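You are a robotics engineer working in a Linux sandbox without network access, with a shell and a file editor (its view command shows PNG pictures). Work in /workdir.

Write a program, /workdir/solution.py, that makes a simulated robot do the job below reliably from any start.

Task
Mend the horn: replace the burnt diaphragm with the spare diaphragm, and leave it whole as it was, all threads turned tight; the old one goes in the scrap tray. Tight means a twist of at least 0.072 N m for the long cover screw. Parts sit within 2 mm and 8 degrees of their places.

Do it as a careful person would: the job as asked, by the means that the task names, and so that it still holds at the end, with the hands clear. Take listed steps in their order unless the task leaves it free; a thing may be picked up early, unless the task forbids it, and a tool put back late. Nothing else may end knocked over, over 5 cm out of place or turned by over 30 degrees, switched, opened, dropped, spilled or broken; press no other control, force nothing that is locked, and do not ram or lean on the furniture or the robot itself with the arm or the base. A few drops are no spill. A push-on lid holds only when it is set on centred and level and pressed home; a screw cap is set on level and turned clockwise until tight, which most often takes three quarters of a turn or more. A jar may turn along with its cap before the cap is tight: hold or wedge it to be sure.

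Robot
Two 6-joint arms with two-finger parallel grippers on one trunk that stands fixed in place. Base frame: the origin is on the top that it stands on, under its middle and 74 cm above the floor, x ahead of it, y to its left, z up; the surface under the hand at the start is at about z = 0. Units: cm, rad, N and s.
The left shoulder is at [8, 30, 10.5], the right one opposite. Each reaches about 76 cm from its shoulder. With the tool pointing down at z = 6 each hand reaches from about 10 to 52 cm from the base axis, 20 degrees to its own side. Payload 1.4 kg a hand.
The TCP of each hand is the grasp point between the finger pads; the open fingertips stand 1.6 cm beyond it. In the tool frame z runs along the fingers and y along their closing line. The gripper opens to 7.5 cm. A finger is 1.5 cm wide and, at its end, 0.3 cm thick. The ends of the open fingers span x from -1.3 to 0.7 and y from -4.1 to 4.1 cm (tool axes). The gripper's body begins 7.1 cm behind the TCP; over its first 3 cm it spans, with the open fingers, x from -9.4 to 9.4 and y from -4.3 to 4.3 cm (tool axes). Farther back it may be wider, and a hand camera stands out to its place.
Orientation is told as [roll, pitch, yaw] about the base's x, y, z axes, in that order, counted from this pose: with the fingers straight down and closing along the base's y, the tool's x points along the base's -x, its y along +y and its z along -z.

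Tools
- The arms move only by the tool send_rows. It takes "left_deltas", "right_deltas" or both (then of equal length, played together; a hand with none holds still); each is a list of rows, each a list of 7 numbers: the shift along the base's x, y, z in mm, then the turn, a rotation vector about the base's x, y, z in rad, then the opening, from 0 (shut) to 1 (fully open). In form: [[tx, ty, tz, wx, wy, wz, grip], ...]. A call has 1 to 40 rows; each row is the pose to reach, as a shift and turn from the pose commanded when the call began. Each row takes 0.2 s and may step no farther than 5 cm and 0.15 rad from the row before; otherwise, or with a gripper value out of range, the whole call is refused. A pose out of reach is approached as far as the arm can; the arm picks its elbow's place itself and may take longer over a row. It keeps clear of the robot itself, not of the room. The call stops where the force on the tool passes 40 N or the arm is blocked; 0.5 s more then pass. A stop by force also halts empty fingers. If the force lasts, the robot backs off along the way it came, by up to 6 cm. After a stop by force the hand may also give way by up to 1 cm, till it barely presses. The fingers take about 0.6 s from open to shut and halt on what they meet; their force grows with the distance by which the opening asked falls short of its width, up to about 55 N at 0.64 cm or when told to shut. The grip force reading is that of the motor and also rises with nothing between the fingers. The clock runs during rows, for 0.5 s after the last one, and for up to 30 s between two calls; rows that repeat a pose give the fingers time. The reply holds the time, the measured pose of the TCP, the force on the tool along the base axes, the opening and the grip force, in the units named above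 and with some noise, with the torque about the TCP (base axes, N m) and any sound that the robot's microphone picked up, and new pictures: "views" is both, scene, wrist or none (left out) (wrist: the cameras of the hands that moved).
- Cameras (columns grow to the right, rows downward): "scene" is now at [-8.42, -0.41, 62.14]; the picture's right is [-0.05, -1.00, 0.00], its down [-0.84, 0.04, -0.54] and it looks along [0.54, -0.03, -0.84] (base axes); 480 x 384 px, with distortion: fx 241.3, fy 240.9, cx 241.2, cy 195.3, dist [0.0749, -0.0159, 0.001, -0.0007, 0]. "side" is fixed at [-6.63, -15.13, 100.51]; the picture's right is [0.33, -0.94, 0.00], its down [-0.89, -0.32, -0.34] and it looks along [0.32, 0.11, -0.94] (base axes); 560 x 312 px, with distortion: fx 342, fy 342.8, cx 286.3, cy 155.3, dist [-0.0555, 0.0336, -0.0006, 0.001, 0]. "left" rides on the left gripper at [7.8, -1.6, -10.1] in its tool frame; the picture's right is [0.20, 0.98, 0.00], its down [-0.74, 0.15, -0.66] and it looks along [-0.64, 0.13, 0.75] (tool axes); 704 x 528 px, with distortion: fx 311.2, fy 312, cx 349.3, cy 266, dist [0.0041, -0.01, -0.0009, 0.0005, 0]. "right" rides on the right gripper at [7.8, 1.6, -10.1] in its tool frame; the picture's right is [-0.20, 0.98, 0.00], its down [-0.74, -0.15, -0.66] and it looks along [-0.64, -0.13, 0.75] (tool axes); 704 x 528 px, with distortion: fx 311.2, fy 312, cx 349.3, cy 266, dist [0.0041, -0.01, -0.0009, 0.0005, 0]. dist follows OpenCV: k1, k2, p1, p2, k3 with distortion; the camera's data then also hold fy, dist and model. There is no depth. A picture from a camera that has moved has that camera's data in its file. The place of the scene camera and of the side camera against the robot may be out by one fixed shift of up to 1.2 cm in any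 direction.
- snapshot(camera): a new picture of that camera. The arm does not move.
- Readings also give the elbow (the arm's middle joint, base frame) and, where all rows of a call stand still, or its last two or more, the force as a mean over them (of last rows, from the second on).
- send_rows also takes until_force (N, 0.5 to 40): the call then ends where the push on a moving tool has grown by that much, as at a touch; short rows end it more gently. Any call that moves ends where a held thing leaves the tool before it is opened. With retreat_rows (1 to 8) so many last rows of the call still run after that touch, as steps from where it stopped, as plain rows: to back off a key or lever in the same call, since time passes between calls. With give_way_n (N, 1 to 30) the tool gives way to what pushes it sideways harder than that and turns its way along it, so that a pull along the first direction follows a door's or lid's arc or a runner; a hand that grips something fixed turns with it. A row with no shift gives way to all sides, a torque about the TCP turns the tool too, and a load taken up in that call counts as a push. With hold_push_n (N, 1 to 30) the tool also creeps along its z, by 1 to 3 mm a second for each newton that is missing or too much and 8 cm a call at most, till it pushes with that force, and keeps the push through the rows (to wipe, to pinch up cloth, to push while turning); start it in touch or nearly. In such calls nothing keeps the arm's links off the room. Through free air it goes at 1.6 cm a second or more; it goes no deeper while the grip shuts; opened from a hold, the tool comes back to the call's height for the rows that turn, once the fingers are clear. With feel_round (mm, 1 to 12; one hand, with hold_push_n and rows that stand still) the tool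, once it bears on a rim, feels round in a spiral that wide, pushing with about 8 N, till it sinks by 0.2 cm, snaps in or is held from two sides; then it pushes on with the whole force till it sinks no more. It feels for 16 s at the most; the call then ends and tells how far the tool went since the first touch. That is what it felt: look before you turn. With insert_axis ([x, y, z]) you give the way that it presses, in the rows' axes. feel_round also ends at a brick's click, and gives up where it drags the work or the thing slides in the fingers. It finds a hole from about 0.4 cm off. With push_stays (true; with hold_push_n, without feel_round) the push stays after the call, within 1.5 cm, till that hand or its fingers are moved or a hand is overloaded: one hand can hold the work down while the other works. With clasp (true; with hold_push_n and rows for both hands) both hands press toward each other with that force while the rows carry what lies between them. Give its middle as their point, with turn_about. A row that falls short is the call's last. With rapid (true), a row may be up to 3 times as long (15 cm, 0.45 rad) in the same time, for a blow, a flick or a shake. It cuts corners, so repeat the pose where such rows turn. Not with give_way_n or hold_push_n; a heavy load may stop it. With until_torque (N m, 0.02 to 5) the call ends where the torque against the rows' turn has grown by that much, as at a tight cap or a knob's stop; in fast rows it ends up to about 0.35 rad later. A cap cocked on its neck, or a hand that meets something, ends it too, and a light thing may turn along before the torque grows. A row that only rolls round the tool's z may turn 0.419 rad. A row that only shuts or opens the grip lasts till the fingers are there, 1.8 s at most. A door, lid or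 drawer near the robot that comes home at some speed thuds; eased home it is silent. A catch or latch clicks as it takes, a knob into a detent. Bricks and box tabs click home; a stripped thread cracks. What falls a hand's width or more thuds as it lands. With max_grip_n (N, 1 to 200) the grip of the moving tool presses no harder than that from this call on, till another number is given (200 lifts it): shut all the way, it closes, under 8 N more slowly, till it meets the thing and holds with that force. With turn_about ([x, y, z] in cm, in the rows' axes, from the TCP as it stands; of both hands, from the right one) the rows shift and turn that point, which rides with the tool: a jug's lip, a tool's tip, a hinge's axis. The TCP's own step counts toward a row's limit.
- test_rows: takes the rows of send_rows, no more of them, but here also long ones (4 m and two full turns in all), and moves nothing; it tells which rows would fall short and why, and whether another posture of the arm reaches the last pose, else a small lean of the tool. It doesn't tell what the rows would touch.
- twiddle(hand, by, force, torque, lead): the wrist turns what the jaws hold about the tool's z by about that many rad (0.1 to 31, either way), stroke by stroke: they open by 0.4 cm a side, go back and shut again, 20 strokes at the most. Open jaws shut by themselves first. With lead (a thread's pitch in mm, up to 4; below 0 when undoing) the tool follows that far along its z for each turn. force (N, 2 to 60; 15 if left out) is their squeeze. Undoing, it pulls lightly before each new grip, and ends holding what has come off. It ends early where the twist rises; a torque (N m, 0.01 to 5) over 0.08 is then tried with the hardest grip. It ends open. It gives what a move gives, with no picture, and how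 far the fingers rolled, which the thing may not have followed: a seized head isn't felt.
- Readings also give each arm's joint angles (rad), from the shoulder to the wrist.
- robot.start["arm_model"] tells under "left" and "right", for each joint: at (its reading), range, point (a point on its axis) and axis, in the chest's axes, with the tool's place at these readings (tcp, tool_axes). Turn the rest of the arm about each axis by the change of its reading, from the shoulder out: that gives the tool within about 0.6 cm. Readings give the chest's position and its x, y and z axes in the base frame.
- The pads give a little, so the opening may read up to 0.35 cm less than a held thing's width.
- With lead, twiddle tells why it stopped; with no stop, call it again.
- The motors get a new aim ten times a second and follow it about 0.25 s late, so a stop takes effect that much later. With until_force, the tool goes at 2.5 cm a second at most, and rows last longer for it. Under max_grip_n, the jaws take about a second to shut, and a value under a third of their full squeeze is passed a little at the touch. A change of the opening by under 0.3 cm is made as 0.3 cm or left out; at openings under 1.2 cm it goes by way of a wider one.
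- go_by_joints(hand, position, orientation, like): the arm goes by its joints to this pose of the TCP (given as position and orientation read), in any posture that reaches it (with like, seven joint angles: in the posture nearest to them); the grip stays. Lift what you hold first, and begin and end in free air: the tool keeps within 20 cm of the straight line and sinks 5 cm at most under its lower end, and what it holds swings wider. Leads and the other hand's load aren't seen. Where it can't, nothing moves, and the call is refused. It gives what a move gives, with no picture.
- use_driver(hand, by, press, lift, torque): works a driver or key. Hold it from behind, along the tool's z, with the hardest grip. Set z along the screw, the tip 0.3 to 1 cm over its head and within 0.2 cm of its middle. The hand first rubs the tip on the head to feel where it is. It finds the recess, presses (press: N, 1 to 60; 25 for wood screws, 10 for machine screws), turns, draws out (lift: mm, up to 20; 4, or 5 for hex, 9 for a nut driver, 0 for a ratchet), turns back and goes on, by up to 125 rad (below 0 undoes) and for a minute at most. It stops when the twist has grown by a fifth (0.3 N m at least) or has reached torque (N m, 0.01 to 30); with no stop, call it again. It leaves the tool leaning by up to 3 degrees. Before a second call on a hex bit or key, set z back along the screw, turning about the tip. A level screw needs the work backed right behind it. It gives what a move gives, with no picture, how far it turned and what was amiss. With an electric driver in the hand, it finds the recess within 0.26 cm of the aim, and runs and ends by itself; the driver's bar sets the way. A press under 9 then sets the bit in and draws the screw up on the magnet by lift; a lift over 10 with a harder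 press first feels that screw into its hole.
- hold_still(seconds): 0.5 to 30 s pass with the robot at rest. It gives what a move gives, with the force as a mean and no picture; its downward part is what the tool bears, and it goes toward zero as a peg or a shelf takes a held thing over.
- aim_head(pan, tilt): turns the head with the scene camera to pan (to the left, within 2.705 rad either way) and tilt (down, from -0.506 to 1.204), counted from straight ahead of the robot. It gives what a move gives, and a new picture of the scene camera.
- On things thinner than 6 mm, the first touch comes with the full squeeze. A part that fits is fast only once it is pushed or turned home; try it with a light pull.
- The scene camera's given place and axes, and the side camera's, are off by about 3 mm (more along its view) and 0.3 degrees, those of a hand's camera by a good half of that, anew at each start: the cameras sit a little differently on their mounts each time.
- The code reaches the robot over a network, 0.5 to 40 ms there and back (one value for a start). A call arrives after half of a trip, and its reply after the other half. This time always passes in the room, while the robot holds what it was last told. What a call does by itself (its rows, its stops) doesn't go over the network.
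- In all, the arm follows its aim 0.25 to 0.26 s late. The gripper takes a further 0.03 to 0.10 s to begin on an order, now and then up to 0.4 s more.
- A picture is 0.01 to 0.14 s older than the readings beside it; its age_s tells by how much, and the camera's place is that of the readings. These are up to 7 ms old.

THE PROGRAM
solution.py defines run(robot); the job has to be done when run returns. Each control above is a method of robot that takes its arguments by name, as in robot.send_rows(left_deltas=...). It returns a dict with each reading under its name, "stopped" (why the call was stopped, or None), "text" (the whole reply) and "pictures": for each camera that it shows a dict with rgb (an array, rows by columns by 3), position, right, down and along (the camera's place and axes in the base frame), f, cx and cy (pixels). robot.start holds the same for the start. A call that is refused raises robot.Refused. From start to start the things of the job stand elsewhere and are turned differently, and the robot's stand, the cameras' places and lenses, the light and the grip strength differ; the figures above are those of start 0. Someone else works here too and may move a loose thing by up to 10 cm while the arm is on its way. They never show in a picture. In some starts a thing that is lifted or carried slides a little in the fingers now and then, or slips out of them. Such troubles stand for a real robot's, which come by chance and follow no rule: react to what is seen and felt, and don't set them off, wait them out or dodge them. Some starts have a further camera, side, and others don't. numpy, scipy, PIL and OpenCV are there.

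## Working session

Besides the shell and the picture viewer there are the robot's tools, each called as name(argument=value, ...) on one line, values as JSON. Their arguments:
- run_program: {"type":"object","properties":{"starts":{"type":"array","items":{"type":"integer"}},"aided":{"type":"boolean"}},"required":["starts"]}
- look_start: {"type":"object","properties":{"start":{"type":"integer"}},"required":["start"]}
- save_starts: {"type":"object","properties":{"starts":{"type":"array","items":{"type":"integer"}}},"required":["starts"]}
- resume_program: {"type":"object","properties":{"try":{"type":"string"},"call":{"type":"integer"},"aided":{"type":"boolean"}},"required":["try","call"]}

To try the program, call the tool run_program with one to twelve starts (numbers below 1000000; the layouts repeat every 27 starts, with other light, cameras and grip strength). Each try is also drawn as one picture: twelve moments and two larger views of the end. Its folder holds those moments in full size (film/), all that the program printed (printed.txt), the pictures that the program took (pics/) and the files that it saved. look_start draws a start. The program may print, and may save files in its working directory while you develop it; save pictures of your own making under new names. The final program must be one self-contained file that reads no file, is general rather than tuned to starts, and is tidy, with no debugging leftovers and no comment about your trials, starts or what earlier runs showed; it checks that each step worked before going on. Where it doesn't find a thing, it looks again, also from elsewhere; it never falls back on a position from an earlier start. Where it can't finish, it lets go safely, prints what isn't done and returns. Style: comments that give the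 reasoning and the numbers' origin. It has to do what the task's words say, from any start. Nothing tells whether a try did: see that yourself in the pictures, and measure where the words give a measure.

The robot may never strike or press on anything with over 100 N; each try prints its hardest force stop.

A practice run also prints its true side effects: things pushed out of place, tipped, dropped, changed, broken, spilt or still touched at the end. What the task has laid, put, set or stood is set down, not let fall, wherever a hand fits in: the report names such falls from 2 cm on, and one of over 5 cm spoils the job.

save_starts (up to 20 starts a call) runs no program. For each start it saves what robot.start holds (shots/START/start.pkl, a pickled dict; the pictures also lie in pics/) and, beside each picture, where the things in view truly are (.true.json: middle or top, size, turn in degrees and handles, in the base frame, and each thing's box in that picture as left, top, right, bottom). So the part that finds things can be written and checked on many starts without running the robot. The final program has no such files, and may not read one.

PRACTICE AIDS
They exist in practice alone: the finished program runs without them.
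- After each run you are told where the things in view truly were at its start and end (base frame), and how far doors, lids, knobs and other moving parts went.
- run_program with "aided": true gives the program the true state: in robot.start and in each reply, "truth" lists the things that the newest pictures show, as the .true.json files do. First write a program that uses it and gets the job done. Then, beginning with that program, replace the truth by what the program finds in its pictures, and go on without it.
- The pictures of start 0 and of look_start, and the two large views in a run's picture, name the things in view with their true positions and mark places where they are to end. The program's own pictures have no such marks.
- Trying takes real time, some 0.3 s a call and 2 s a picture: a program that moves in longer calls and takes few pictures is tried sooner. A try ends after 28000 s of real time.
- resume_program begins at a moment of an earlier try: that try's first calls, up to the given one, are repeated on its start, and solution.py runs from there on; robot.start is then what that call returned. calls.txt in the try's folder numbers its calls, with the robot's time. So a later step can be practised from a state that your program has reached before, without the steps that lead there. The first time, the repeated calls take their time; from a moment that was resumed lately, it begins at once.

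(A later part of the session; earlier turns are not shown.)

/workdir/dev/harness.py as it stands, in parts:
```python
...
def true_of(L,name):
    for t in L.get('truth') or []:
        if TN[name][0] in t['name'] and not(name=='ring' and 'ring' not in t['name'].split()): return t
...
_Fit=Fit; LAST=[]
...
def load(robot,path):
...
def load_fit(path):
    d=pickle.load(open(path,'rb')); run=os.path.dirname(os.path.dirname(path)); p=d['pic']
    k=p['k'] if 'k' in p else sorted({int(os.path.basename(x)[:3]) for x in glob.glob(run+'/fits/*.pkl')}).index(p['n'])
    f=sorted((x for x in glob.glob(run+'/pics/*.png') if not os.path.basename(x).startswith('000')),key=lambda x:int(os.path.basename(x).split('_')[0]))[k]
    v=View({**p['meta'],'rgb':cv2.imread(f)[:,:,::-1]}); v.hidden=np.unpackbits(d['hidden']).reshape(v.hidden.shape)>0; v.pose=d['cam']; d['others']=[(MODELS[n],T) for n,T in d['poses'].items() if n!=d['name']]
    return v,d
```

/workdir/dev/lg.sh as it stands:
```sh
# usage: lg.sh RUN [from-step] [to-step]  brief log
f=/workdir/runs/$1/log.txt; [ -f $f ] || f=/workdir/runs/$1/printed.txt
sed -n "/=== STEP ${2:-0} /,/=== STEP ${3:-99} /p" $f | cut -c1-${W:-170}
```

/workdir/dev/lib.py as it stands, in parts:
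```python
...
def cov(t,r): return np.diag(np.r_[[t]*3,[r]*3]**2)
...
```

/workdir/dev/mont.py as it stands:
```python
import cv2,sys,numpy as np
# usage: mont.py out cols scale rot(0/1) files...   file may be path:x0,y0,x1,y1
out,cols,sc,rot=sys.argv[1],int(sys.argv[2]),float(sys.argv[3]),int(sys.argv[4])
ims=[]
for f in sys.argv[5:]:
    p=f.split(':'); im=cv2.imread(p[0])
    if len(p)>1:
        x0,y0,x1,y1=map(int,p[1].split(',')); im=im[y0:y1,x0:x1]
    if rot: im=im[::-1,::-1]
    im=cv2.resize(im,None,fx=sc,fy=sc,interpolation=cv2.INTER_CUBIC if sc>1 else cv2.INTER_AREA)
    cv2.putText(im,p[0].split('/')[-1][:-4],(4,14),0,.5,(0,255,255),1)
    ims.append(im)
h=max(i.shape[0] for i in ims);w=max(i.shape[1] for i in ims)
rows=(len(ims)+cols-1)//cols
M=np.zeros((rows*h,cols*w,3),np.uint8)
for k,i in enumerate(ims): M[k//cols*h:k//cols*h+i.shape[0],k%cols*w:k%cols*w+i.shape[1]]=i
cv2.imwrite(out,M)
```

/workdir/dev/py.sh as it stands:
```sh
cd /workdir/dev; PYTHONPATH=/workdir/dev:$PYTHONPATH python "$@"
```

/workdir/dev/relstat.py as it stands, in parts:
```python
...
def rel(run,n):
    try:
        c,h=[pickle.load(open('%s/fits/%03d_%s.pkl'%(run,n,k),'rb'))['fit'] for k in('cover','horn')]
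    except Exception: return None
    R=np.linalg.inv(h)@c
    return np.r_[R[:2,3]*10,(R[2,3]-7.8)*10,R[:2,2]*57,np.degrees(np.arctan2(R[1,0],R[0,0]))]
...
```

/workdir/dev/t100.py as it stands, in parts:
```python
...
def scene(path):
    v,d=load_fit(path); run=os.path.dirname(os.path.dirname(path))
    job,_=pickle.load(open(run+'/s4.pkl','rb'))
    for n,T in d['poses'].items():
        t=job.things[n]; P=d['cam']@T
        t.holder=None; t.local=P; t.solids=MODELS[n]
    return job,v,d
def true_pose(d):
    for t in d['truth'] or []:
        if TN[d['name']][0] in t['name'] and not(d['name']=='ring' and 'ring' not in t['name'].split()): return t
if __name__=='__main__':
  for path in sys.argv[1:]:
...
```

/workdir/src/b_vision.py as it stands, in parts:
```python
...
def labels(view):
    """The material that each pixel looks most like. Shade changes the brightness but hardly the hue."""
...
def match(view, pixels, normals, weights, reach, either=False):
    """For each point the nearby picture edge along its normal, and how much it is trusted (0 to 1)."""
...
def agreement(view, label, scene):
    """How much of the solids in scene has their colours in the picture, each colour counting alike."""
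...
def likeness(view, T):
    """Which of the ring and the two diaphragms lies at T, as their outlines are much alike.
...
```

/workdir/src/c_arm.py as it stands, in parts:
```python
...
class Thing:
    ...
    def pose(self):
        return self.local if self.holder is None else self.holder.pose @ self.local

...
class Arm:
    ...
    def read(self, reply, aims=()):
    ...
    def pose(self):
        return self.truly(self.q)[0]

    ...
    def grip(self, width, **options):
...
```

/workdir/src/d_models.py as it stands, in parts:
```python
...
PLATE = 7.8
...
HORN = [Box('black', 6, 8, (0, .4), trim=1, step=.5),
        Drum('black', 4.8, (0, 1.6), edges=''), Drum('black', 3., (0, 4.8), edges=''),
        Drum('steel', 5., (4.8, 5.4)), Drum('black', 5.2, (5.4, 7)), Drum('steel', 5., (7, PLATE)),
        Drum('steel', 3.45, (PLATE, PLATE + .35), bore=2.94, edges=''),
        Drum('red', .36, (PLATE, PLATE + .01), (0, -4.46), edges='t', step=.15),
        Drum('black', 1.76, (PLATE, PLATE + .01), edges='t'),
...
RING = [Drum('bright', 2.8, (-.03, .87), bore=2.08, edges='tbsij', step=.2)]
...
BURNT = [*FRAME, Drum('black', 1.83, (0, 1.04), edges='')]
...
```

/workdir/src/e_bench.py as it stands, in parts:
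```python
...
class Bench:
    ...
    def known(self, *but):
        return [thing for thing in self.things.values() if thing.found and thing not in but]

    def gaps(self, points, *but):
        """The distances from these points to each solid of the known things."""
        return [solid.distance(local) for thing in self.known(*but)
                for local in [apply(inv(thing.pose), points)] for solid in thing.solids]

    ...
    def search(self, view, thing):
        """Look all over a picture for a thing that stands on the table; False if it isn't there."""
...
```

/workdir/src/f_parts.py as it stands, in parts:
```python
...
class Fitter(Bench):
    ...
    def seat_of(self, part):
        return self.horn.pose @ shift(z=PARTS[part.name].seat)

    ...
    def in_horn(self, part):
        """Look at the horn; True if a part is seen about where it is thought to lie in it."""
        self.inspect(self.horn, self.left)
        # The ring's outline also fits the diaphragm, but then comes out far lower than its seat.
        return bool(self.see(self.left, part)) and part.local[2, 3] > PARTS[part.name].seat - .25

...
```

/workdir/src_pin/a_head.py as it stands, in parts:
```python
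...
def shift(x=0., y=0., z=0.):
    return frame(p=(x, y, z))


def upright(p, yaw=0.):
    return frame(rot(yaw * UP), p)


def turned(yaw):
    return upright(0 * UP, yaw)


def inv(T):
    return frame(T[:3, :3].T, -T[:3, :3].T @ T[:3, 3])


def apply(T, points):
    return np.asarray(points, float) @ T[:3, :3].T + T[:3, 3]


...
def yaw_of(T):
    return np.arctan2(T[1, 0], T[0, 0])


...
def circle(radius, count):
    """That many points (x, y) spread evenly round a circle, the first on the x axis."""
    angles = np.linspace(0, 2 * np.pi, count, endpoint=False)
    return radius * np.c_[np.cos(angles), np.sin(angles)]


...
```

```bash
cd /workdir && cat > dev/t133.py <<'EOF'
from t100 import *
import re
from multiprocessing import Pool
def cases():
    out=[]
    for f in sorted(glob.glob('/workdir/runs/09[1-5]*/log.txt')+glob.glob('/workdir/runs/089*/log.txt')):
        L=open(f).read().split('\n'); last=-99
        for i,l in enumerate(L):
            if '= in_horn(' in l:
                m=re.match(r' *[.X][ wM] (\d+) l (\w+)',L[i-1])
                if m and int(m[1])>last+8: out.append('%s/fits/%03d_%s.pkl'%(os.path.dirname(f),int(m[1]),m[2]))
                if m: last=int(m[1])
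    return out+['/workdir/runs/095_start351/fits/213_ring.pkl']
def one(path):
    try: job,v,d=scene(path)
    except Exception as e: return None
    part=job.things[d['name']]; tr=true_pose(d); cam=inv(v.pose); t0=time.time()
    H=job.horn.pose; th=true_of(dict(truth=d['truth']),'horn'); off=apply(H,[0,0,4.15])-th['centre'] if th else 0
    yaw=yaw_of(inv(H)@part.pose); others=[(t.solids,cam@t.pose) for t in job.known(part)]
    res=[]; label=labels(v)
    for step in [(0,0),*circle(.8,6),*circle(1.8,12),*circle(3,18)]:
        F=harness._Fit(v,part.solids,cam@job.seat_of(part)@upright([*step,0],yaw),np.diag(np.array([.4,.4,.3,.12,.12,.2])**2),others)
        P=v.pose@F.pose; mid={'cover':(.44,0,2),'ring':(0,0,.45)}.get(part.name,(0,0,.8))
        rim=apply(P,np.c_[circle(2.4,8),[.35]*8]); sunk=np.median(np.min(job.gaps(rim,part,job.cover),0))
        e=np.linalg.norm(apply(P,mid)-off-tr['centre']) if tr else 99
        res.append(dict(share=F.share,count=F.count,sunk=sunk,like=likeness(v,F.pose) is part.solids,err=e,tilt=np.degrees(np.arccos(min(1,P[2,2]))),at=(inv(H)@P)[:3,3],agree=agreement(v,label,[(part.solids,F.pose)]),low=np.min(job.gaps(rim,part,job.cover))))
    return path[14:].replace('/fits','').replace('_start','_')[:-4],part.name,tr and (apply(inv(H),tr['centre']+off).round(1),tr['tilt']),res,time.time()-t0
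if __name__=='__main__':
    R=[r for r in Pool(2).map(one,cases()) if r]; pickle.dump(R,open('/workdir/dev/t133.pkl','wb')); print(len(R),np.mean([r[4] for r in R]))
EOF
time bash dev/py.sh /workdir/dev/t133.py
cat > dev/t134.py <<'EOF'
import pickle,numpy as np
np.set_printoptions(precision=1,suppress=True)
for tag,name,tr,res,t in pickle.load(open('/workdir/dev/t133.pkl','rb')):
    ok=[r for r in res if name=='cover' or r['sunk']>-.2 and r['like']]
    f=lambda r:'%.2f/%d e%.1f t%.0f a%.2f low%.1f'%(r['share'],r['count'],r['err'],r['tilt'],r['agree'],r['low'])
    b=max(ok,key=lambda r:r['share'],default=None); n=min(res,key=lambda r:r['err'])
    print(tag,tr and '%s %d'%tr,'|',b and f(b),'| near '+f(n)+' sunk %.1f like %d'%(n['sunk'],n['like']) if n['err']<1 and (b is None or b['err']>n['err']+.15) else '')
EOF
python dev/t134.py
```

```text
96 4.787417088945706
089_312/357_ring [-0.  -0.2  9.4] 0 | 0.85/171 e0.1 t0 a1.00 low0.4 
089_313/333_ring [-0.   0.1  9.4] 2 | 0.94/151 e0.1 t2 a1.00 low0.4 
089_315/370_ring [-0.  -0.1  9.4] 0 | 0.94/133 e0.2 t1 a1.00 low0.2 
089_318/271_spare [-0.1 -0.   8.6] 2 | 0.86/81 e0.2 t3 a0.97 low0.1 
089_321/256_cover [ 0.5 -0.   9.8] 0 | 0.88/143 e0.1 t1 a0.73 low-0.4 
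089_321/470_spare [-0.   0.1  8.5] 0 | 0.76/68 e0.2 t0 a0.97 low-0.1 
091_322/389_spare [ 0.6 55.4  1.9] 15 | None 
091_322/519_spare [-0.  -0.   8.5] 0 | 0.88/78 e0.1 t1 a0.98 low-0.0 
091_323/260_cover [ 0.7  0.3 10.2] 7 | 0.79/138 e0.1 t7 a0.40 low-0.5 
091_324/301_spare [-0.  -0.   8.5] 0 | 0.80/75 e0.3 t1 a0.98 low0.1 | near 0.77/71 e0.1 t0 a0.98 low-0.0 sunk -0.0 like 1
091_324/333_spare [-0.  -0.   8.5] 0 | 0.75/67 e0.4 t1 a0.98 low-0.2 | near 0.71/67 e0.1 t0 a0.98 low-0.0 sunk -0.0 like 1
091_324/408_ring [-0.   0.1  9.4] 0 | 0.84/151 e0.0 t1 a1.00 low0.4 
091_325/352_spare [0.  0.  8.5] 0 | 0.81/92 e0.1 t1 a0.96 low-0.0 
091_325/386_spare [0.  0.  8.5] 0 | 0.80/90 e0.1 t0 a0.87 low0.0 
091_326/230_ring [-0.1 -0.1  9.4] 0 | 0.88/166 e0.1 t1 a1.00 low0.3 
091_326/390_spare [-0.2 -0.   8.7] 4 | 0.78/70 e0.2 t4 a0.98 low0.1 
091_326/429_spare [-0.1 -0.   8.6] 2 | 0.82/79 e0.1 t2 a0.99 low0.0 
091_326/467_spare [-0.  -0.   8.5] 0 | 0.85/74 e0.1 t0 a0.99 low-0.1 
091_327/213_cover [ 1.1 15.3  2. ] 180 | 0.43/59 e15.8 t3 a0.00 low-0.3 
091_328/290_ring [ 0.6 20.5  2.3] 131 | None 
091_328/305_ring [ 0.5 20.5  2.3] 131 | None 
091_328/315_ring [ 0.5 20.5  2.3] 131 | None 
091_328/327_ring [ 0.5 20.5  2.3] 131 | None 
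091_328/339_ring [ 0.5 20.5  2.3] 131 | None 
091_328/351_ring [ 0.5 20.5  2.3] 131 | None 
091_328/361_ring [ 0.5 20.5  2.3] 131 | None 
091_328/373_ring [ 0.5 20.5  2.3] 131 | None 
091_329/219_cover [-13.7  -3.1   2.5] 11 | 0.34/47 e15.2 t7 a0.00 low-0.3 
091_330/300_burnt [ 0.3 43.4  1.8] 0 | None 
091_330/313_burnt [ 0.3 43.4  1.8] 0 | None 
091_330/471_spare [-0.  -0.   8.5] 0 | 0.93/85 e0.2 t1 a0.98 low0.0 
091_331/364_spare [-3.1 56.3  1.8] 0 | 0.31/33 e57.7 t5 a0.76 low-0.2 
091_331/414_spare [-0.   0.1  8.6] 0 | 0.77/69 e0.1 t1 a0.98 low-0.0 
092_310/366_spare [-0.   0.1  8.6] 0 | 0.83/96 e0.2 t1 a0.87 low0.1 
092_311/272_ring [13.4 23.1  0.5] 0 | None 
092_312/261_ring [ 0.2 -0.   9.5] 0 | 0.94/138 e0.1 t0 a1.00 low0.2 
092_312/351_burnt [ 1.9 19.5  4.1] 165 | 0.75/61 e19.8 t4 a0.50 low-0.3 
092_313/266_ring [ 8.6 45.5  2. ] 36 | None 
092_314/345_spare [-3.2 -0.2  8.8] 8 | 0.92/94 e0.2 t7 a0.98 low0.3 
092_314/389_spare [-0.  -0.   8.5] 0 | 0.88/79 e0.1 t0 a0.97 low0.0 
092_314/424_spare [-0.  -0.   8.5] 0 | 0.88/78 e0.1 t0 a0.98 low0.0 
092_314/461_spare None | 0.86/76 e99.0 t0 a0.97 low-0.0 
092_314/566_ring [-0.  -0.1  9.4] 180 | 0.85/178 e0.7 t1 a1.00 low0.5 | near 0.81/137 e0.1 t1 a1.00 low0.3 sunk 0.4 like 1
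092_315/407_spare [-0.  -0.   8.5] 0 | 0.84/95 e0.1 t1 a0.86 low0.0 
092_315/444_spare [-0.  -0.   8.5] 0 | 0.89/101 e0.1 t0 a0.94 low-0.0 
092_316/295_cover [ 8.  23.3  3.9] 25 | 0.45/54 e24.4 t5 a0.00 low-0.4 
092_317/311_burnt [-2.4 31.2  1.2] 0 | 0.65/59 e31.7 t4 a0.50 low-0.3 
092_317/455_spare [-0.   0.   8.5] 0 | 0.80/87 e0.1 t0 a0.95 low-0.0 
092_318/384_spare [-0.  -0.   8.5] 0 | 0.84/78 e0.1 t0 a0.97 low0.0 
092_319/417_spare [-0.  -0.   8.5] 0 | 0.76/87 e0.1 t1 a0.88 low-0.1 
092_319/463_ring [ 0.2 -0.2  9.6] 3 | 0.92/168 e0.2 t3 a1.00 low0.2 | near 0.80/167 e0.0 t3 a1.00 low0.4 sunk 0.4 like 1
092_320/396_spare [-0.   0.   8.5] 0 | 0.80/91 e0.2 t0 a0.83 low0.1 
094_334/256_burnt None | None 
094_334/294_burnt [ 5.3 41.   1. ] 0 | None 
095_334/385_spare [-0.  -0.   8.5] 0 | 0.80/63 e0.1 t0 a0.97 low-0.0 
095_334/440_spare [-0.  -0.   8.5] 0 | 0.79/68 e0.2 t1 a0.97 low0.1 
095_346/199_cover [0.5 0.  9.8] 0 | 0.80/141 e0.0 t1 a0.63 low-0.3 
095_346/266_ring [  9.2 -14.    0.5] 180 | 0.35/73 e16.5 t2 a1.00 low0.2 
095_347/228_ring [ 9.8 14.9  0.5] 180 | None 
095_347/294_burnt [ 6.9 10.7  0.8] 180 | 0.24/21 e15.8 t10 a0.49 low-0.2 
095_347/369_spare [-2.6  0.3  8.8] 0 | 0.56/53 e0.3 t1 a0.49 low0.1 
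095_347/413_spare [-0.  -0.   8.5] 0 | 0.75/86 e0.1 t0 a0.80 low0.0 
095_347/441_ring [4.1 8.5 0.9] 10 | None 
095_347/456_spare [-0.  -0.   8.5] 0 | 0.80/90 e0.1 t1 a0.88 low0.0 
095_348/383_spare [-0.   0.   8.5] 0 | 0.75/70 e1.3 t3 a0.97 low0.5 | near 0.71/64 e0.1 t0 a0.98 low-0.0 sunk 0.0 like 1
095_348/417_spare [-0.  -0.   8.5] 0 | 0.72/68 e1.5 t3 a0.98 low0.6 | near 0.67/59 e0.1 t0 a0.98 low-0.0 sunk -0.0 like 1
095_348/484_cover [ 0.5 -0.   9.8] 0 | 0.92/151 e0.1 t0 a0.54 low-0.3 
095_349/223_ring [ 0.1 -0.   9.5] 0 | 0.78/161 e0.5 t0 a1.00 low0.5 | near 0.76/146 e0.2 t0 a1.00 low0.3 sunk 0.3 like 1
095_349/285_burnt [0.7 2.  8.9] 0 | 0.89/70 e0.2 t0 a0.87 low0.2 | near 0.86/69 e0.1 t1 a0.87 low0.3 sunk 0.4 like 1
095_349/348_spare [-0.8  0.1  8.7] 5 | 0.80/73 e0.2 t6 a0.98 low0.1 
095_349/407_spare [-0.  -0.   8.5] 0 | 0.81/75 e0.1 t1 a0.49 low-0.0 
095_349/440_spare [-0.  -0.   8.5] 0 | 0.82/77 e0.2 t0 a0.97 low-0.1 
095_349/471_spare [-0.  -0.   8.5] 0 | 0.80/75 e0.1 t0 a0.49 low0.0 
095_350/257_cover [-0.2  0.9 10.3] 7 | 0.74/133 e0.2 t7 a0.72 low-0.4 
095_350/328_ring [-2.   0.4  9.2] 23 | 0.54/80 e0.2 t2 a1.00 low-0.1 
095_351/171_cover [ 0.4 -0.1  9.8] 0 | 0.93/155 e0.1 t1 a0.70 low-0.3 
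095_351/277_burnt None | None 
095_352/240_ring [0.1 0.4 9.6] 3 | 0.85/170 e0.1 t2 a1.00 low0.3 
095_352/298_burnt [5.  8.3 2.2] 22 | 0.39/27 e12.9 t1 a0.50 low-0.1 
095_352/385_spare [-0.1 -0.   8.6] 0 | 0.85/100 e0.1 t0 a0.91 low0.0 
095_352/455_ring [ 0.1 -0.1  9.4] 0 | 0.91/190 e0.3 t1 a1.00 low0.5 | near 0.90/161 e0.0 t1 a1.00 low0.3 sunk 0.3 like 1
095_353/230_ring [ 0.1 -0.1  9.5] 0 | 0.87/158 e0.1 t2 a1.00 low0.2 
095_353/342_spare [-0.1 -0.   8.5] 0 | 0.87/79 e0.1 t1 a0.98 low-0.0 
095_353/372_spare [-0.1 -0.   8.5] 0 | 0.84/76 e0.1 t0 a0.98 low-0.0 
095_353/413_ring [ 0.3 -0.5  9.5] 3 | 0.89/165 e0.1 t5 a1.00 low0.3 
095_354/200_cover [ 0.5 -0.   9.8] 0 | 0.91/156 e0.1 t0 a0.76 low-0.3 
095_354/266_ring [ 2.  10.9  2.3] 134 | 0.89/116 e12.5 t0 a1.00 low-0.2 
095_355/236_ring None | None 
095_355/510_spare [-0.1 -0.   8.5] 0 | 0.79/88 e0.1 t1 a1.00 low-0.0 
095_356/223_ring [-0.   0.1  9.4] 0 | 0.83/152 e0.1 t2 a1.00 low0.2 
095_356/289_burnt [-0.  -0.   8.5] 0 | 0.88/69 e0.1 t0 a0.85 low0.0 
095_356/354_spare [0.2 0.2 8.8] 3 | 0.95/92 e0.2 t2 a0.99 low0.1 
095_356/393_spare [-0.   0.   8.5] 0 | 0.87/77 e0.1 t1 a0.98 low-0.0 
095_356/421_ring [ 0.1 -0.1  9.5] 0 | 0.80/154 e0.0 t0 a1.00 low0.4 
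095_356/467_ring [-0.   0.   9.4] 0 | 0.81/153 e0.2 t0 a1.00 low0.3 
095_351/213_ring [-0.6  0.2  9.6] 7 | 0.69/146 e0.1 t7 a1.00 low0.4 
real	3m51.836s
user	7m1.281s
sys	0m30.684s
```

```bash
cd /workdir && cat > dev/t134.py <<'EOF'
import pickle,numpy as np
np.set_printoptions(precision=1,suppress=True)
R=pickle.load(open('/workdir/dev/t133.pkl','rb'))
f=lambda r:'%.2f/%d e%.1f t%.0f a%.2f z%.1f'%(r['share'],r['count'],r['err'],r['tilt'],r['agree'],r['at'][2])
for kn,key in (('share',lambda r:r['share']),('count',lambda r:r['count']),('prod',lambda r:r['count']*r['share']),('low',lambda r:r['share']-.15*r['at'][2]),('low2',lambda r:r['share']*r['agree']**.5-.15*r['at'][2])):
  print('==',kn); pos=[]
  for tag,name,tr,res,t in R:
    seat=9 if name=='ring' else 7.8
    ok=[r for r in res if r['at'][2]>seat-.25 and (name=='cover' or r['like']) and r['share']>.45]
    b=max(ok,key=key,default=None); there=bool(tr and tr[0][2]>7) or '314/461' in tag
    if there and b: pos.append(b['share'])
    if there and (b is None or 90>b['err']>.35) or not there and b: print('  ',tag,tr and '%s %d'%tr,'|',b and f(b))
  print('  least',np.sort(pos)[:5].round(2).tolist())
EOF
python dev/t134.py
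```

```text
== share
   091_324/333_spare [-0.  -0.   8.5] 0 | 0.75/67 e0.4 t1 a0.98 z7.6
   092_314/566_ring [-0.  -0.1  9.4] 180 | 0.85/178 e0.7 t1 a1.00 z9.3
   092_317/311_burnt [-2.4 31.2  1.2] 0 | 0.51/56 e31.4 t1 a1.00 z7.6
   095_348/383_spare [-0.   0.   8.5] 0 | 0.75/70 e1.3 t3 a0.97 z8.4
   095_348/417_spare [-0.  -0.   8.5] 0 | 0.72/68 e1.5 t3 a0.98 z8.5
   095_349/223_ring [ 0.1 -0.   9.5] 0 | 0.78/161 e0.5 t0 a1.00 z9.2
   095_354/266_ring [ 2.  10.9  2.3] 134 | 0.60/102 e12.3 t3 a1.00 z8.9
  least [0.52, 0.56, 0.69, 0.72, 0.74]
== count
   092_314/566_ring [-0.  -0.1  9.4] 180 | 0.85/178 e0.7 t1 a1.00 z9.3
   092_317/311_burnt [-2.4 31.2  1.2] 0 | 0.51/56 e31.4 t1 a1.00 z7.6
   095_348/383_spare [-0.   0.   8.5] 0 | 0.75/70 e1.3 t3 a0.97 z8.4
   095_348/417_spare [-0.  -0.   8.5] 0 | 0.72/68 e1.5 t3 a0.98 z8.5
   095_349/223_ring [ 0.1 -0.   9.5] 0 | 0.78/161 e0.5 t0 a1.00 z9.2
   095_350/328_ring [-2.   0.4  9.2] 23 | 0.49/91 e0.5 t5 a1.00 z9.1
   095_353/230_ring [ 0.1 -0.1  9.5] 0 | 0.81/170 e0.4 t0 a1.00 z9.2
   095_354/266_ring [ 2.  10.9  2.3] 134 | 0.60/102 e12.3 t3 a1.00 z8.9
   095_356/421_ring [ 0.1 -0.1  9.5] 0 | 0.80/165 e0.6 t0 a1.00 z9.3
  least [0.49, 0.56, 0.69, 0.72, 0.74]
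== prod
   092_314/566_ring [-0.  -0.1  9.4] 180 | 0.85/178 e0.7 t1 a1.00 z9.3
   092_317/311_burnt [-2.4 31.2  1.2] 0 | 0.51/56 e31.4 t1 a1.00 z7.6
   095_348/383_spare [-0.   0.   8.5] 0 | 0.75/70 e1.3 t3 a0.97 z8.4
   095_348/417_spare [-0.  -0.   8.5] 0 | 0.72/68 e1.5 t3 a0.98 z8.5
   095_349/223_ring [ 0.1 -0.   9.5] 0 | 0.78/161 e0.5 t0 a1.00 z9.2
   095_350/328_ring [-2.   0.4  9.2] 23 | 0.49/91 e0.5 t5 a1.00 z9.1
   095_353/230_ring [ 0.1 -0.1  9.5] 0 | 0.81/170 e0.4 t0 a1.00 z9.2
   095_354/266_ring [ 2.  10.9  2.3] 134 | 0.60/102 e12.3 t3 a1.00 z8.9
   095_356/421_ring [ 0.1 -0.1  9.5] 0 | 0.80/165 e0.6 t0 a1.00 z9.3
  least [0.49, 0.56, 0.69, 0.72, 0.74]
== low
   091_324/333_spare [-0.  -0.   8.5] 0 | 0.75/67 e0.4 t1 a0.98 z7.6
   092_314/566_ring [-0.  -0.1  9.4] 180 | 0.81/125 e0.4 t1 a1.00 z8.9
   092_317/311_burnt [-2.4 31.2  1.2] 0 | 0.51/56 e31.4 t1 a1.00 z7.6
   095_347/369_spare [-2.6  0.3  8.8] 0 | 0.53/47 e0.6 t2 a0.49 z7.7
   095_353/413_ring [ 0.3 -0.5  9.5] 3 | 0.88/161 e0.4 t5 a1.00 z8.9
   095_354/266_ring [ 2.  10.9  2.3] 134 | 0.60/102 e12.3 t3 a1.00 z8.9
  least [0.52, 0.53, 0.69, 0.71, 0.71]
== low2
   091_324/333_spare [-0.  -0.   8.5] 0 | 0.75/67 e0.4 t1 a0.98 z7.6
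   092_314/566_ring [-0.  -0.1  9.4] 180 | 0.81/125 e0.4 t1 a1.00 z8.9
   092_317/311_burnt [-2.4 31.2  1.2] 0 | 0.51/56 e31.4 t1 a1.00 z7.6
   095_347/369_spare [-2.6  0.3  8.8] 0 | 0.53/47 e0.6 t2 a0.49 z7.7
   095_353/413_ring [ 0.3 -0.5  9.5] 3 | 0.88/161 e0.4 t5 a1.00 z8.9
   095_354/266_ring [ 2.  10.9  2.3] 134 | 0.60/102 e12.3 t3 a1.00 z8.9
  least [0.52, 0.53, 0.69, 0.71, 0.71]
```

```bash
cd /workdir && cat dev/t120.py; cat dev/ed.py; ls runs/095_start351/fits | grep "^22" ; cat dev/mk.sh
```

```text
from harness import *
import harness,re
rows=[]
for log in sorted(glob.glob('/workdir/runs/0[6-9]*/log.txt')):
    m=re.search(r'=== STEP 5 .*?(=== STEP|\Z)',open(log).read(),re.S)
    if not m: continue
    T=m.group(0).split('\n'); k=next((i for i,l in enumerate(T) if 'left.grip(0)' in l),None)
    if k is None: continue
    post=[l for l in T[k:] if re.match(r'\s*[.X]. \d+ l horn',l)]
    if not post: continue
    n=int(re.search(r'(\d+) l horn',post[0]).group(1)); f=os.path.dirname(log)+'/fits/%03d_horn.pkl'%n
    try: v,d=load_fit(f)
    except Exception: continue
    if d['width']>6: continue
    P=d['poses']; o=[(HORN,d['fit']),(RING,P['ring'])]
    a,b=(harness._Fit(v,BURNT,T,cov(.1,.02),o) for T in (P['ring']@shift(z=PLATE-9),d['fit']@shift(z=PLATE)))
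    rows.append((a.share-b.share,log.split('/')[-2],a.share,a.count,b.share,b.count))
rows.sort(reverse=True); print(len(rows))
for r in rows[:6]: print('%.2f %s hanging %.2f/%d lying %.2f/%d'%r)
print(np.percentile([r[2] for r in rows],[0,50,90,98,100]),np.percentile([r[4] for r in rows],[0,2,10,50,100]))
def sub(f,a,b,n=1):
    f='/workdir/src/'+{'a':'a_head','b':'b_vision','c':'c_arm','d':'d_models','e':'e_bench','f':'f_parts','g':'g_job','h':'h_run'}[f]+'.py'
    s=open(f).read(); assert s.count(a)>=1,(f,a); assert n==0 or s.count(a)==1,('many',a); open(f,'w').write(s.replace(a,b))
225_horn.jpg
225_horn.pkl
225_ring.jpg
225_ring.pkl
228_ring.jpg
228_ring.pkl
# usage: mk.sh [args of main]
cat > /workdir/solution.py <<EE
import sys; sys.path.insert(0,'/workdir/dev')
import harness
def run(robot):
    harness.main(robot,$1)
EE
```

```bash
cd /workdir && cat > dev/t121.py <<'EOF'
from harness import *
import harness,re
rows=[]
for log in sorted(glob.glob('/workdir/runs/0[6-9]*/log.txt')):
    m=re.search(r'=== STEP 5 .*?(=== STEP|\Z)',open(log).read(),re.S)
    if not m: continue
    T=m.group(0).split('\n'); k=next((i for i,l in enumerate(T) if 'left.grip(0)' in l),None)
    if k is None: continue
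    post=[l for l in T[k:] if re.match(r'\s*[.X]. \d+ l horn',l)]
    if not post: continue
    n=int(re.search(r'(\d+) l horn',post[0]).group(1)); f=os.path.dirname(log)+'/fits/%03d_horn.pkl'%n
    try: v,d=load_fit(f)
    except Exception: continue
    if d['width']>6: continue
    P=d['poses']; o=[(HORN,d['fit']),(RING,P['ring'])]
    H=P['ring']@shift(z=PLATE-9); H2=H@turned(-yaw_of(inv(d['fit'])@H))
    s=[harness._Fit(v,BURNT,T,cov(*c),o).share for T,c in ((d['fit']@shift(z=PLATE),(.1,.02)),(d['fit']@shift(z=PLATE),(.05,.005)),(H,(.1,.02)),(H,(.3,.05)),(H,(.4,.1)),(H2,(.3,.1)))]
    rows.append((log.split('/')[-2],np.array(s)))
rows.sort(key=lambda r:r[1][0]-r[1][3]); print(len(rows),'lying .1, lying .05, hanging .1 .3 .4 H2')
for r in rows[:9]: print(r[0],r[1].round(2))
print(np.percentile([r[1] for r in rows[4:]],[0,2,10,50,90,98,100],axis=0).round(2))
EOF
bash dev/py.sh /workdir/dev/t121.py
```

```text
67 lying .1, lying .05, hanging .1 .3 .4 H2
094_start334 [0.09 0.07 0.95 0.9  0.9  0.9 ]
095_start351 [0.09 0.12 0.52 0.42 0.57 0.66]
095_start346 [0.16 0.11 0.42 0.33 0.33 0.31]
085_start309 [0.63 0.64 0.18 0.51 0.41 0.39]
075_start201 [0.66 0.63 0.24 0.52 0.34 0.35]
092_start313 [0.72 0.75 0.36 0.53 0.38 0.39]
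092_start317 [0.76 0.75 0.17 0.56 0.56 0.21]
089_start315 [0.74 0.76 0.26 0.52 0.49 0.51]
085_start305 [0.66 0.68 0.25 0.42 0.31 0.41]
[[0.66 0.63 0.11 0.18 0.19 0.21]
 [0.66 0.63 0.12 0.21 0.21 0.22]
 [0.71 0.67 0.18 0.25 0.26 0.25]
 [0.77 0.72 0.26 0.33 0.34 0.35]
 [0.84 0.77 0.4  0.43 0.47 0.41]
 [0.87 0.81 0.5  0.53 0.54 0.49]
 [0.89 0.87 0.57 0.56 0.56 0.51]]
```

```bash
cd /workdir && W=175 bash dev/lg.sh 095_start346 5 6 | sed 's/sd \[[^]]*\]//' | head -24; n=$(W=175 bash dev/lg.sh 095_start346 5 6 | sed -n '/left.grip(0)/,$p' | grep -m1 "l horn" | awk '{print $2}'); python dev/mont.py v/a.png 2 1 1 runs/095_start346/fits/${n}_horn.jpg runs/095_start351/fits/225_horn.jpg
```

```text
=== STEP 5 take out the ring call 235 t 362.1 real 633
> park_part(ring) #235 t362
 = waiting_place(ring, [5]) (left h-0.92 t0.60,[12.46 -7.45  0.  ]) 
 > pick(ring, left h-0.92 t0.60) #235 t362
  = left.grip(7.50) None at [36.91 -8.74 16.07] w 7.45 F [-0.6, 1.2, -0.6] calls 1
  .  238 l horn 0.94/88 step [ 0.7 -2.6  4.1 -0.5 -0.3 -0.2]  ERR [-4.1  5.1 -0.5] mm yaw 1 tilt 0
  .M 238 l ring 0.78/100 step [ 0.3  0.3 -6.6  0.5  0.4 -0. ]  ERR [-97.4 143.4  82.9] mm yaw 122 tilt 180
  .  240 l horn 0.95/151 step [ 0.1  0.2 -0.3 -0.   0.1  0.1]  ERR [-4.   5.3 -0.5] mm yaw 1 tilt 0
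  .  240 l ring 0.81/101 step [ 0.3  0.  -0.2 -0.  -0.2 -0. ]  
  .  242 l horn 0.97/173 step [ 0.5  0.3  0.2  0.  -0.   0.1]  ERR [-3.6  5.4 -0.5] mm yaw 1 tilt 0
  .  242 l ring 0.75/98 step [ 0.1  0.1  0.1  0.  -0.1 -0. ]  
  = left.settle([37.11 -8.93 10.42], (0.15,0.15,0.10), 0.03) True at [37.03 -8.87 10.48] w 7.45 F [-2.2, 3.5, -2.0] calls 5
  = left.grip(0) None at [37.   -8.91 10.52] w 5.51 F [-1.3, 2.1, 0.5] calls 3
  = left.dip(3) 0.13 at [37.02 -8.88 13.51] w 5.51 F [1.7, -1.8, 0.0] calls 3
  .  254 l ring 0.57/107 step [-0.5 -0.2  0.4 -0.3 -0.  -0. ]  
  .  254 l horn 0.95/126 step [-0.1 -0.2  0.3 -0.1  0.  -0. ]  ERR [-3.6  5.5 -0.5] mm yaw 1 tilt 0
 < pick True
 > set_down(left, [12.46 -7.45  0.  ]) #255 t391
[drop] ring [37.45 -9.38 14.47]
  = left.grip(7.50) None at [36.85 -8.66 16.57] w 7.50 F [1.2, -2.2, 0.6] calls 1
[fell] {'centre': [47.2, -23.8, 0.5], 'yaw': 149.0, 'tilt': 180}
the ring slipped out of the left hand; looking for it
> recover(ring) #259 t397
 = left.grip(7.50) None at [36.93 -8.68 16.62] w 7.50 F [-0.5, 0.4, -0.1] calls 1
```

View /workdir/v/a.png

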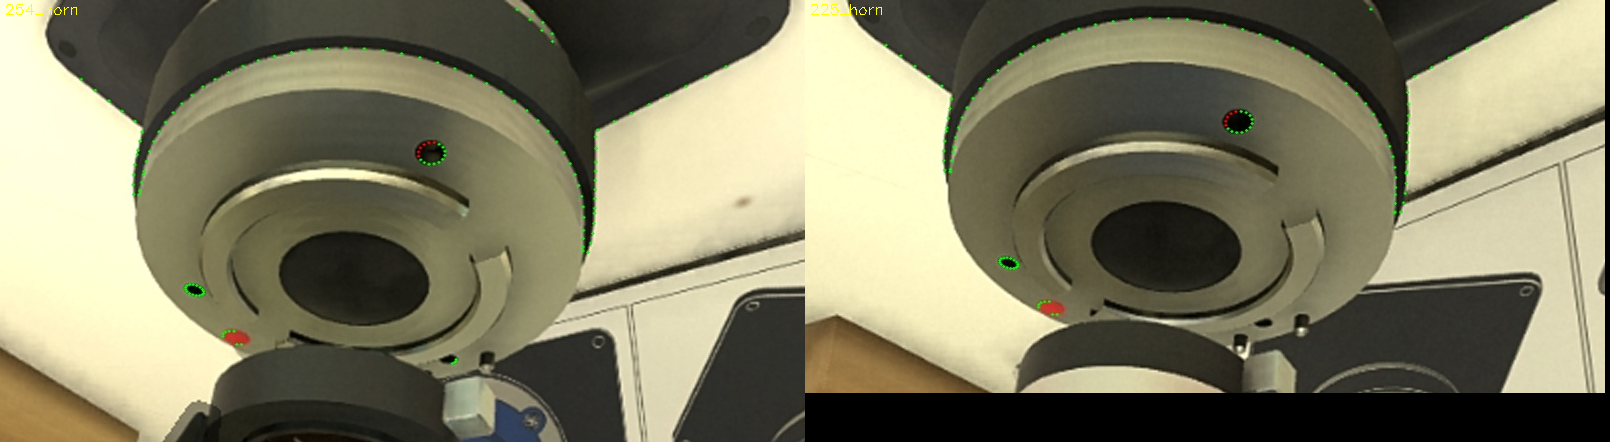

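```bash
cd /workdir && W=175 bash dev/lg.sh 095_start346 4 5 | sed 's/sd \[[^]]*\]//' | sed -n '10,52p'; cat > dev/t135.py <<'EOF'
from harness import *
for p in sorted(glob.glob('/workdir/runs/%s/fits/*.pkl'%sys.argv[1])):
    n=int(os.path.basename(p)[:3])
    if int(sys.argv[2])<=n<=int(sys.argv[3]):
        d=pickle.load(open(p,'rb')); t=true_of(d,sys.argv[4]); print(os.path.basename(p),t and (t['centre'],t['tilt']),end='; ')
EOF
bash dev/py.sh /workdir/dev/t135.py 095_start346 180 240 ring
```

```text
  .  183 l horn 1.00/108 step [-0.  -0.2  0.2 -0.  -0.1  0.1]  ERR [-2.2  6.1 -0.5] mm yaw 1 tilt 0
  .  183 l cover 0.85/133 step [-0.2 -0.  -0.1  0.1 -0.   0. ]  ERR [-1.5  5.9 -0.1] mm yaw 1 tilt 0
  = left.settle([37.2  -8.9  12.23], (0.15,0.15,0.10), 0.03) True at [37.22 -8.94 12.16] w 5.40 F [-2.6, 3.0, 0.6] calls 1
  = left.grip(0) None at [37.26 -9.   12.23] w 3.91 F [-0.6, 2.2, -0.5] calls 2
   = left.dip(1.60) -0.15 at [37.22 -8.92 13.91] w 3.91 F [2.7, -3.2, -0.9] calls 3
   .  190 l cover 0.89/141 step [-0.2  0.3  0.3  0.1  0.1  0. ]  ERR [-1.5  6.3  1.2] mm yaw 1 tilt 2
   .  190 l horn 0.96/93 step [ 0.1 -0.5  1.4 -0.2 -0.1 -0.1]  ERR [-2.3  6.1 -0.5] mm yaw 1 tilt 0
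  = cover_comes_free() True [ 0.4  0.  15.8 -1.2 -1.   0.1]
   !! STOPPED 192 send_rows stopped in row 3 (left hand): the held thing left the tool; the commanded pose is now the measured one
   ## 192 stopped in row 3 (left hand): the held thing left the tool; the commanded pose is now the measured one
the cover slipped out of the left hand; looking for it
> recover(cover) #192 t299
 = left.grip(7.50) None at [37.24 -8.87 17.63] w 7.50 F [0.4, -1.3, 2.5] calls 1
 = left.dip(3) -0.52 at [36.87 -8.36 20.9 ] w 7.50 F [3.3, -5.5, 3.5] calls 3
  > inspect(horn, left) #196 t305
   .  198 l horn 1.00/114 step [-1.3 -0.1  2.6 -0.1 -0.1 -0.2]  ERR [-2.7  6.4 -0.5] mm yaw 1 tilt 0
  .  199 l cover 0.78/138 step [-0.1  0.2 -0.3  0.4  0.4  0.3]  ERR [-3.   6.4 -0.4] mm yaw 1 tilt 0
 = in_horn(cover) True 
 > inspect(horn, left) #199 t309
  .  200 l horn 1.00/114 step [-0.1 -0.1  0.1  0.1 -0.1 -0. ]  ERR [-2.7  6.4 -0.5] mm yaw 1 tilt 0
 .  201 l cover 0.80/140 step [-0.  0. -0.  0.  0.  0.]  ERR [-2.9  6.5 -0.5] mm yaw 1 tilt 0
= in_horn(cover) True 
> park_part(cover) #201 t311
 = waiting_place(cover, [5]) (left h-0.91 t0.60,[31.48 35.17  0.  ]) 
 > pick(cover, left h-0.91 t0.60) #201 t311
  = left.grip(5.40) None at [36.8  -8.39 16.39] w 5.50 F [1.2, 0.1, -0.3] calls 1
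  .  204 l horn 1.00/49 step [ 0.2  1.  -2.2  0.1  0.2  0. ]  ERR [-3.   6.4 -0.5] mm yaw 1 tilt 0
  .  204 l cover 0.85/155 step [ 0.6  0.4 -0.1 -0.1  0.   0.1]  ERR [-3.2  6.5 -0.5] mm yaw 1 tilt 0
  .  206 l horn 1.00/83 step [ 1.4  1.  -0.  -0.   0.   0.1]  ERR [-3.2  6.2 -0.5] mm yaw 1 tilt 0
  .  206 l cover 0.87/153 step [ 0.4  0.3  0.1 -0.  -0.1  0.2]  ERR [-3.2  6.3 -0.4] mm yaw 1 tilt 0
  .  208 l horn 0.99/136 step [-0.6 -0.6 -0.2  0.   0.  -0. ]  ERR [-3.3  5.9 -0.5] mm yaw 1 tilt 0
  .  208 l cover 0.84/130 step [ 0.  -0.   0.1 -0.  -0.1  0.1]  ERR [-3.3  6.2 -0.4] mm yaw 1 tilt 0
  = left.settle([37.12 -8.89 12.22], (0.15,0.15,0.10), 0.03) True at [37.16 -8.82 12.15] w 5.50 F [-0.3, 0.5, 1.2] calls 0
  = left.grip(0) None at [37.07 -8.86 12.22] w 3.91 F [-1.2, 1.7, -0.3] calls 2
   = left.grip(0) None at [37.06 -8.86 12.15] w 3.87 F [-2.2, 1.4, -1.2] calls 1
   = left.grip(0) None at [ 38.49 -10.36  16.02] w 3.90 F [0.0, -0.2, -0.7] calls 1
  = cover_comes_free() True [ 17.9 -20.2  39.4  -6.6  -5.    1. ]
  = left.dip(3) -0.07 at [38.25 -9.93 18.9 ] w 3.90 F [1.4, -0.8, -2.0] calls 3
  .  222 l cover 0.90/163 step [-0.  -0.2  0.6 -0.2  0.  -0.5]  ERR [-1.5  5.7 -0.4] mm yaw 2 tilt 12
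  X  222 l horn 0.00/0 step [0. 0. 0. 0. 0. 0.]  ERR [-3.3  5.9 -0.5] mm yaw 1 tilt 0
 < pick True
 > set_down(left, [31.48 35.17  0.  ]) #222 t340
  .  224 l cover 0.90/162 step [ 0.1 -0.3 -0.1 -0.2  0.1 -0.1]  ERR [-12.9  10.9  -3.9] mm yaw 3 tilt 12
181_cover.pkl None; 181_horn.pkl None; 183_cover.pkl None; 183_horn.pkl None; 190_cover.pkl None; 190_horn.pkl None; 198_horn.pkl None; 199_cover.pkl None; 200_horn.pkl None; 201_cover.pkl None; 204_cover.pkl None; 204_horn.pkl None; 206_cover.pkl None; 206_horn.pkl None; 208_cover.pkl None; 208_horn.pkl None; 222_cover.pkl ([47.2, -23.8, 0.5], 180); 222_horn.pkl ([47.2, -23.8, 0.5], 180); 224_cover.pkl None; 234_cover.pkl None; 238_horn.pkl ([47.2, -23.8, 0.5], 180); 238_ring.pkl ([47.2, -23.8, 0.5], 180); 240_horn.pkl None; 240_ring.pkl None; 
```

```bash
cd /workdir && ls dev/exp_*; for r in 080_start201 084_start201 086_start201 086_start309 087_start114 087_start309 088_start307; do echo "--- $r"; grep -v "^import" runs/$r/solution.py | head -12 | cut -c1-160; done; grep -l "def tug" src_bak*/f_parts.py; for f in dev/exp_tug.py dev/exp_stuck.py; do [ -f $f ] && cat $f | cut -c1-200; done; grep -ln "Stuck" dev/*.py
```

```text
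dev/exp_c2.py
dev/exp_c3.py
dev/exp_cov.py
dev/exp_drop.py
dev/exp_giveup.py
dev/exp_look.py
dev/exp_loop.py
dev/exp_loop2.py
dev/exp_loop3.py
dev/exp_pin.py
dev/exp_rel.py
dev/exp_rel2.py
dev/exp_ring.py
dev/exp_seat.py
dev/exp_slip.py
dev/exp_swing.py
--- 080_start201
def run(robot):
    exp_seat.run(robot,['low','held','light','lightlow'],4,'/workdir/runs/075_start201/s9.pkl')
--- 084_start201
def run(robot):
    exp_seat.VERBOSE=True
    exp_seat.run(robot,['low','held','light','lightlow'],7,'/workdir/runs/075_start201/s9.pkl')
--- 086_start201
def run(robot): exp_loop.run(robot,40)
--- 086_start309
def run(robot): exp_loop.run(robot,40)
--- 087_start114
def run(robot):
    exp_loop2.run(robot,70)
--- 087_start309
def run(robot):
    exp_loop2.run(robot,70)
--- 088_start307
def run(robot):
    exp_loop3.run(robot,26)
src_bak10/f_parts.py
src_bak11/f_parts.py
src_bak12/f_parts.py
dev/exp_loop.py
dev/exp_loop2.py
```

```bash
cd /workdir && cat dev/exp_loop.py | cut -c1-230; echo ----; cat dev/exp_loop2.py | cut -c1-230;  echo ----; cat dev/exp_loop3.py | cut -c1-230; for r in 086_start309 087_start114 088_start307 088_start308; do echo "--- $r"; head -14 runs/$r/printed.txt | cut -c1-170; done
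```

```text
import harness
from harness import *
from exp_seat import truth,est
class Stuck(Exception): pass
def pull(job):
    a=job.left; c=job.cover; P=a.pose; a.grip(0,max_grip_n=50); a.held_width=a.width
    for F in np.arange(0,14,1.5):
        a.forces['pull']=(c.local[:3,3],F*UP); aim=a.solve(shift(z=.5)@P)
        a.send([aim+a.trim+a.strain(aim)]*3)
        if c.pose[2,3]-PLATE>1.5: break
    del a.forces['pull']; a.send([a.rest()]*2); a.grip(0,max_grip_n=20); a.held_width=a.width
    job.horn.loosen([.5,.5,0,0,0,.05]); job.check_load(a,job.horn); t=truth(job); print('PULL',F,t)
    if not t['cover'] or t['cover'][2]<.8 or true_of(job.robot.last,'horn')['tilt']>1: raise Stuck()
    return True
def run(robot,minutes):
    t0=time.time(); res=[]; R={}
    rel0=Arm.release
    def release(a,w):
        R.clear(); R.update(n=job.robot.n,hover=(est(job),truth(job))); save(job,'h%d.pkl'%job.robot.n); rel0(a,w)
    Arm.release=release
    sits0=Job.sits
    def sits(job,part):
        if part is job.cover and 'n' in R:
            R['end']=est(job),truth(job); R['call']=job.robot.n; save(job,'t%d.pkl'%job.robot.n); res.append(dict(R))
            with open('trials.jsonl','a') as f: f.write(json.dumps(R)+'\n')
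            R.clear(); return True
        return sits0(job,part)
    Job.sits=sits; ccf=Job.cover_comes_free; Job.cover_comes_free=lambda job: pull(job) if res else ccf(job)
    with open('log.txt','w',buffering=1) as f, contextlib.redirect_stdout(f):
        job=Job(Rec(robot))
        try:
            for k in (0,2,3,4): job.steps()[k][1]()
            while time.time()-t0<60*minutes:
                job.persist(job.cover,job.install); e=res[-1]['end'][1]
                if len(e['screws'])<3 or any(s[0]>.3 or s[1]>9.55 for s in e['screws'].values()): print('FAILED fatal'); break
                if len(res)%3==0: job.persist(job.cover,job.park_part)
        except Exception as e: print('FAILED',repr(e),traceback.format_exc())
    print(len(res),[l[:40] for l in open('log.txt') if l.startswith('FAILED')])
----
import harness
from harness import *
from exp_seat import truth,est
from exp_loop import pull,Stuck
def run(robot,minutes,U=(.03,.15),V=(-.05,.05),H=.95):
    t0=time.time(); res=[]; R={}; rng=np.random.default_rng(int(abs(robot.start['left_position'][0])*1000)+int(t0)%1000); uv=[0,0]
    PARTS['cover']=PARTS['cover']._replace(hover=H)
    rel0=Arm.release; hov0=Job.hover
    def hover(job,part,rise):
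        P=hov0(job,part,rise)
        return shift(*rot(heading_of(P)*UP)@[*uv,0])@P if part is job.cover else P
    Job.hover=hover
    def release(a,w):
        R.clear(); R.update(n=job.robot.n,uv=list(uv),heading=heading_of(inv(job.horn.pose)@a.pose),hover=(est(job),truth(job))); save(job,'h%d.pkl'%job.robot.n); rel0(a,w)
    Arm.release=release
    sits0=Job.sits
    def sits(job,part):
        if part is job.cover and 'n' in R:
            R['end']=est(job),truth(job); R['call']=job.robot.n; save(job,'t%d.pkl'%job.robot.n); res.append(dict(R))
            with open('trials.jsonl','a') as f: f.write(json.dumps(R)+'\n')
            R.clear(); return True
        return sits0(job,part)
    Job.sits=sits; ccf=Job.cover_comes_free; Job.cover_comes_free=lambda job: pull(job) if res or job.knocked else ccf(job)
    with open('log.txt','w',buffering=1) as f, contextlib.redirect_stdout(f):
        job=Job(Rec(robot))
        try:
            for k in (0,2,3,4): job.steps()[k][1]()
            while time.time()-t0<60*minutes:
                uv[:]=rng.uniform(*U),rng.uniform(*V); job.knocked=False
                job.persist(job.cover,job.install); e=res[-1]['end'][1]
                if len(e['screws'])<3: print('FAILED lost'); break
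                job.persist(job.cover,job.park_part)
        except Exception as e: print('FAILED',repr(e),traceback.format_exc())
    print(len(res),[l[:40] for l in open('log.txt') if l.startswith('FAILED')])
----
import harness
from harness import *
from exp_seat import truth,est
def heads(job):
    """offsets (mm, horn axes) of the heads from their holes and in their lugs"""
    a=job.left; v=job.picture(a); job.fit(v,a,job.horn); job.fit(v,a,job.cover); T=inv(a.mount)@job.cover.local; H=inv(a.pose@a.mount)@job.horn.pose; out={}
    for k,at in enumerate(BOLTS):
        g=T@shift(*at,LUG); F=harness._Fit(v,SCREW_HEAD,g,np.diag(np.square([.05,.05,.01,.001,.001,.001])),[(SHELL,T)])
        if F.share>.6 and F.count>40: out[k]=(10*np.r_[(inv(H)@F.pose@shift(z=-3))[:2,3]-at,gap(g,F.pose)[:2]]).round(2).tolist()
    return dict(est=est(job),heads=out,truth=truth(job),n=job.robot.n)
def run(robot,minutes,split=True):
    t0=time.time(); res=[]; R={}
    lu=Job.line_up
    def line_up(job,part):
        r=lu(job,part)
        if r and part is job.cover:
            a=job.left; R.clear(); R.update(hover=heads(job),heading=heading_of(inv(job.horn.pose)@a.pose),range=a.range_of(job.horn.pose)); save(job,'h%d.pkl'%job.robot.n)
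            if split:
                a.dip(PLATE+.68-part.pose[2,3],part.local[:3,3]); R['blind']=est(job); R['low']=heads(job)
        return r
    Job.line_up=line_up
    sits0=Job.sits
    def sits(job,part):
        if part is job.cover and R:
            R['end']=est(job),truth(job); R['call']=job.robot.n; save(job,'t%d.pkl'%job.robot.n); res.append(dict(R))
            with open('trials.jsonl','a') as f: f.write(json.dumps(R)+'\n')
            R.clear(); return True
        return sits0(job,part)
    Job.sits=sits
    with open('log.txt','w',buffering=1) as f, contextlib.redirect_stdout(f):
        job=Job(Rec(robot))
        try:
            for k in (0,2,3,4): job.steps()[k][1]()
            while time.time()-t0<60*minutes:
                job.knocked=False
                job.persist(job.cover,job.install); e=res[-1]['end'][1]
                if len(e['screws'])<3 or any(s[0]>.3 for s in e['screws'].values()): print('FAILED upset'); break
                job.persist(job.cover,job.park_part)
        except Exception as e: print('FAILED',repr(e),traceback.format_exc())
    print(len(res),[l[:40] for l in open('log.txt') if l.startswith('FAILED')])
--- 086_start309
2 ['FAILED Stuck() Traceback (most recent ca']
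--- 087_start114
10 ['FAILED Stuck() Traceback (most recent ca']
--- 088_start307
4 []
--- 088_start308
4 []
```

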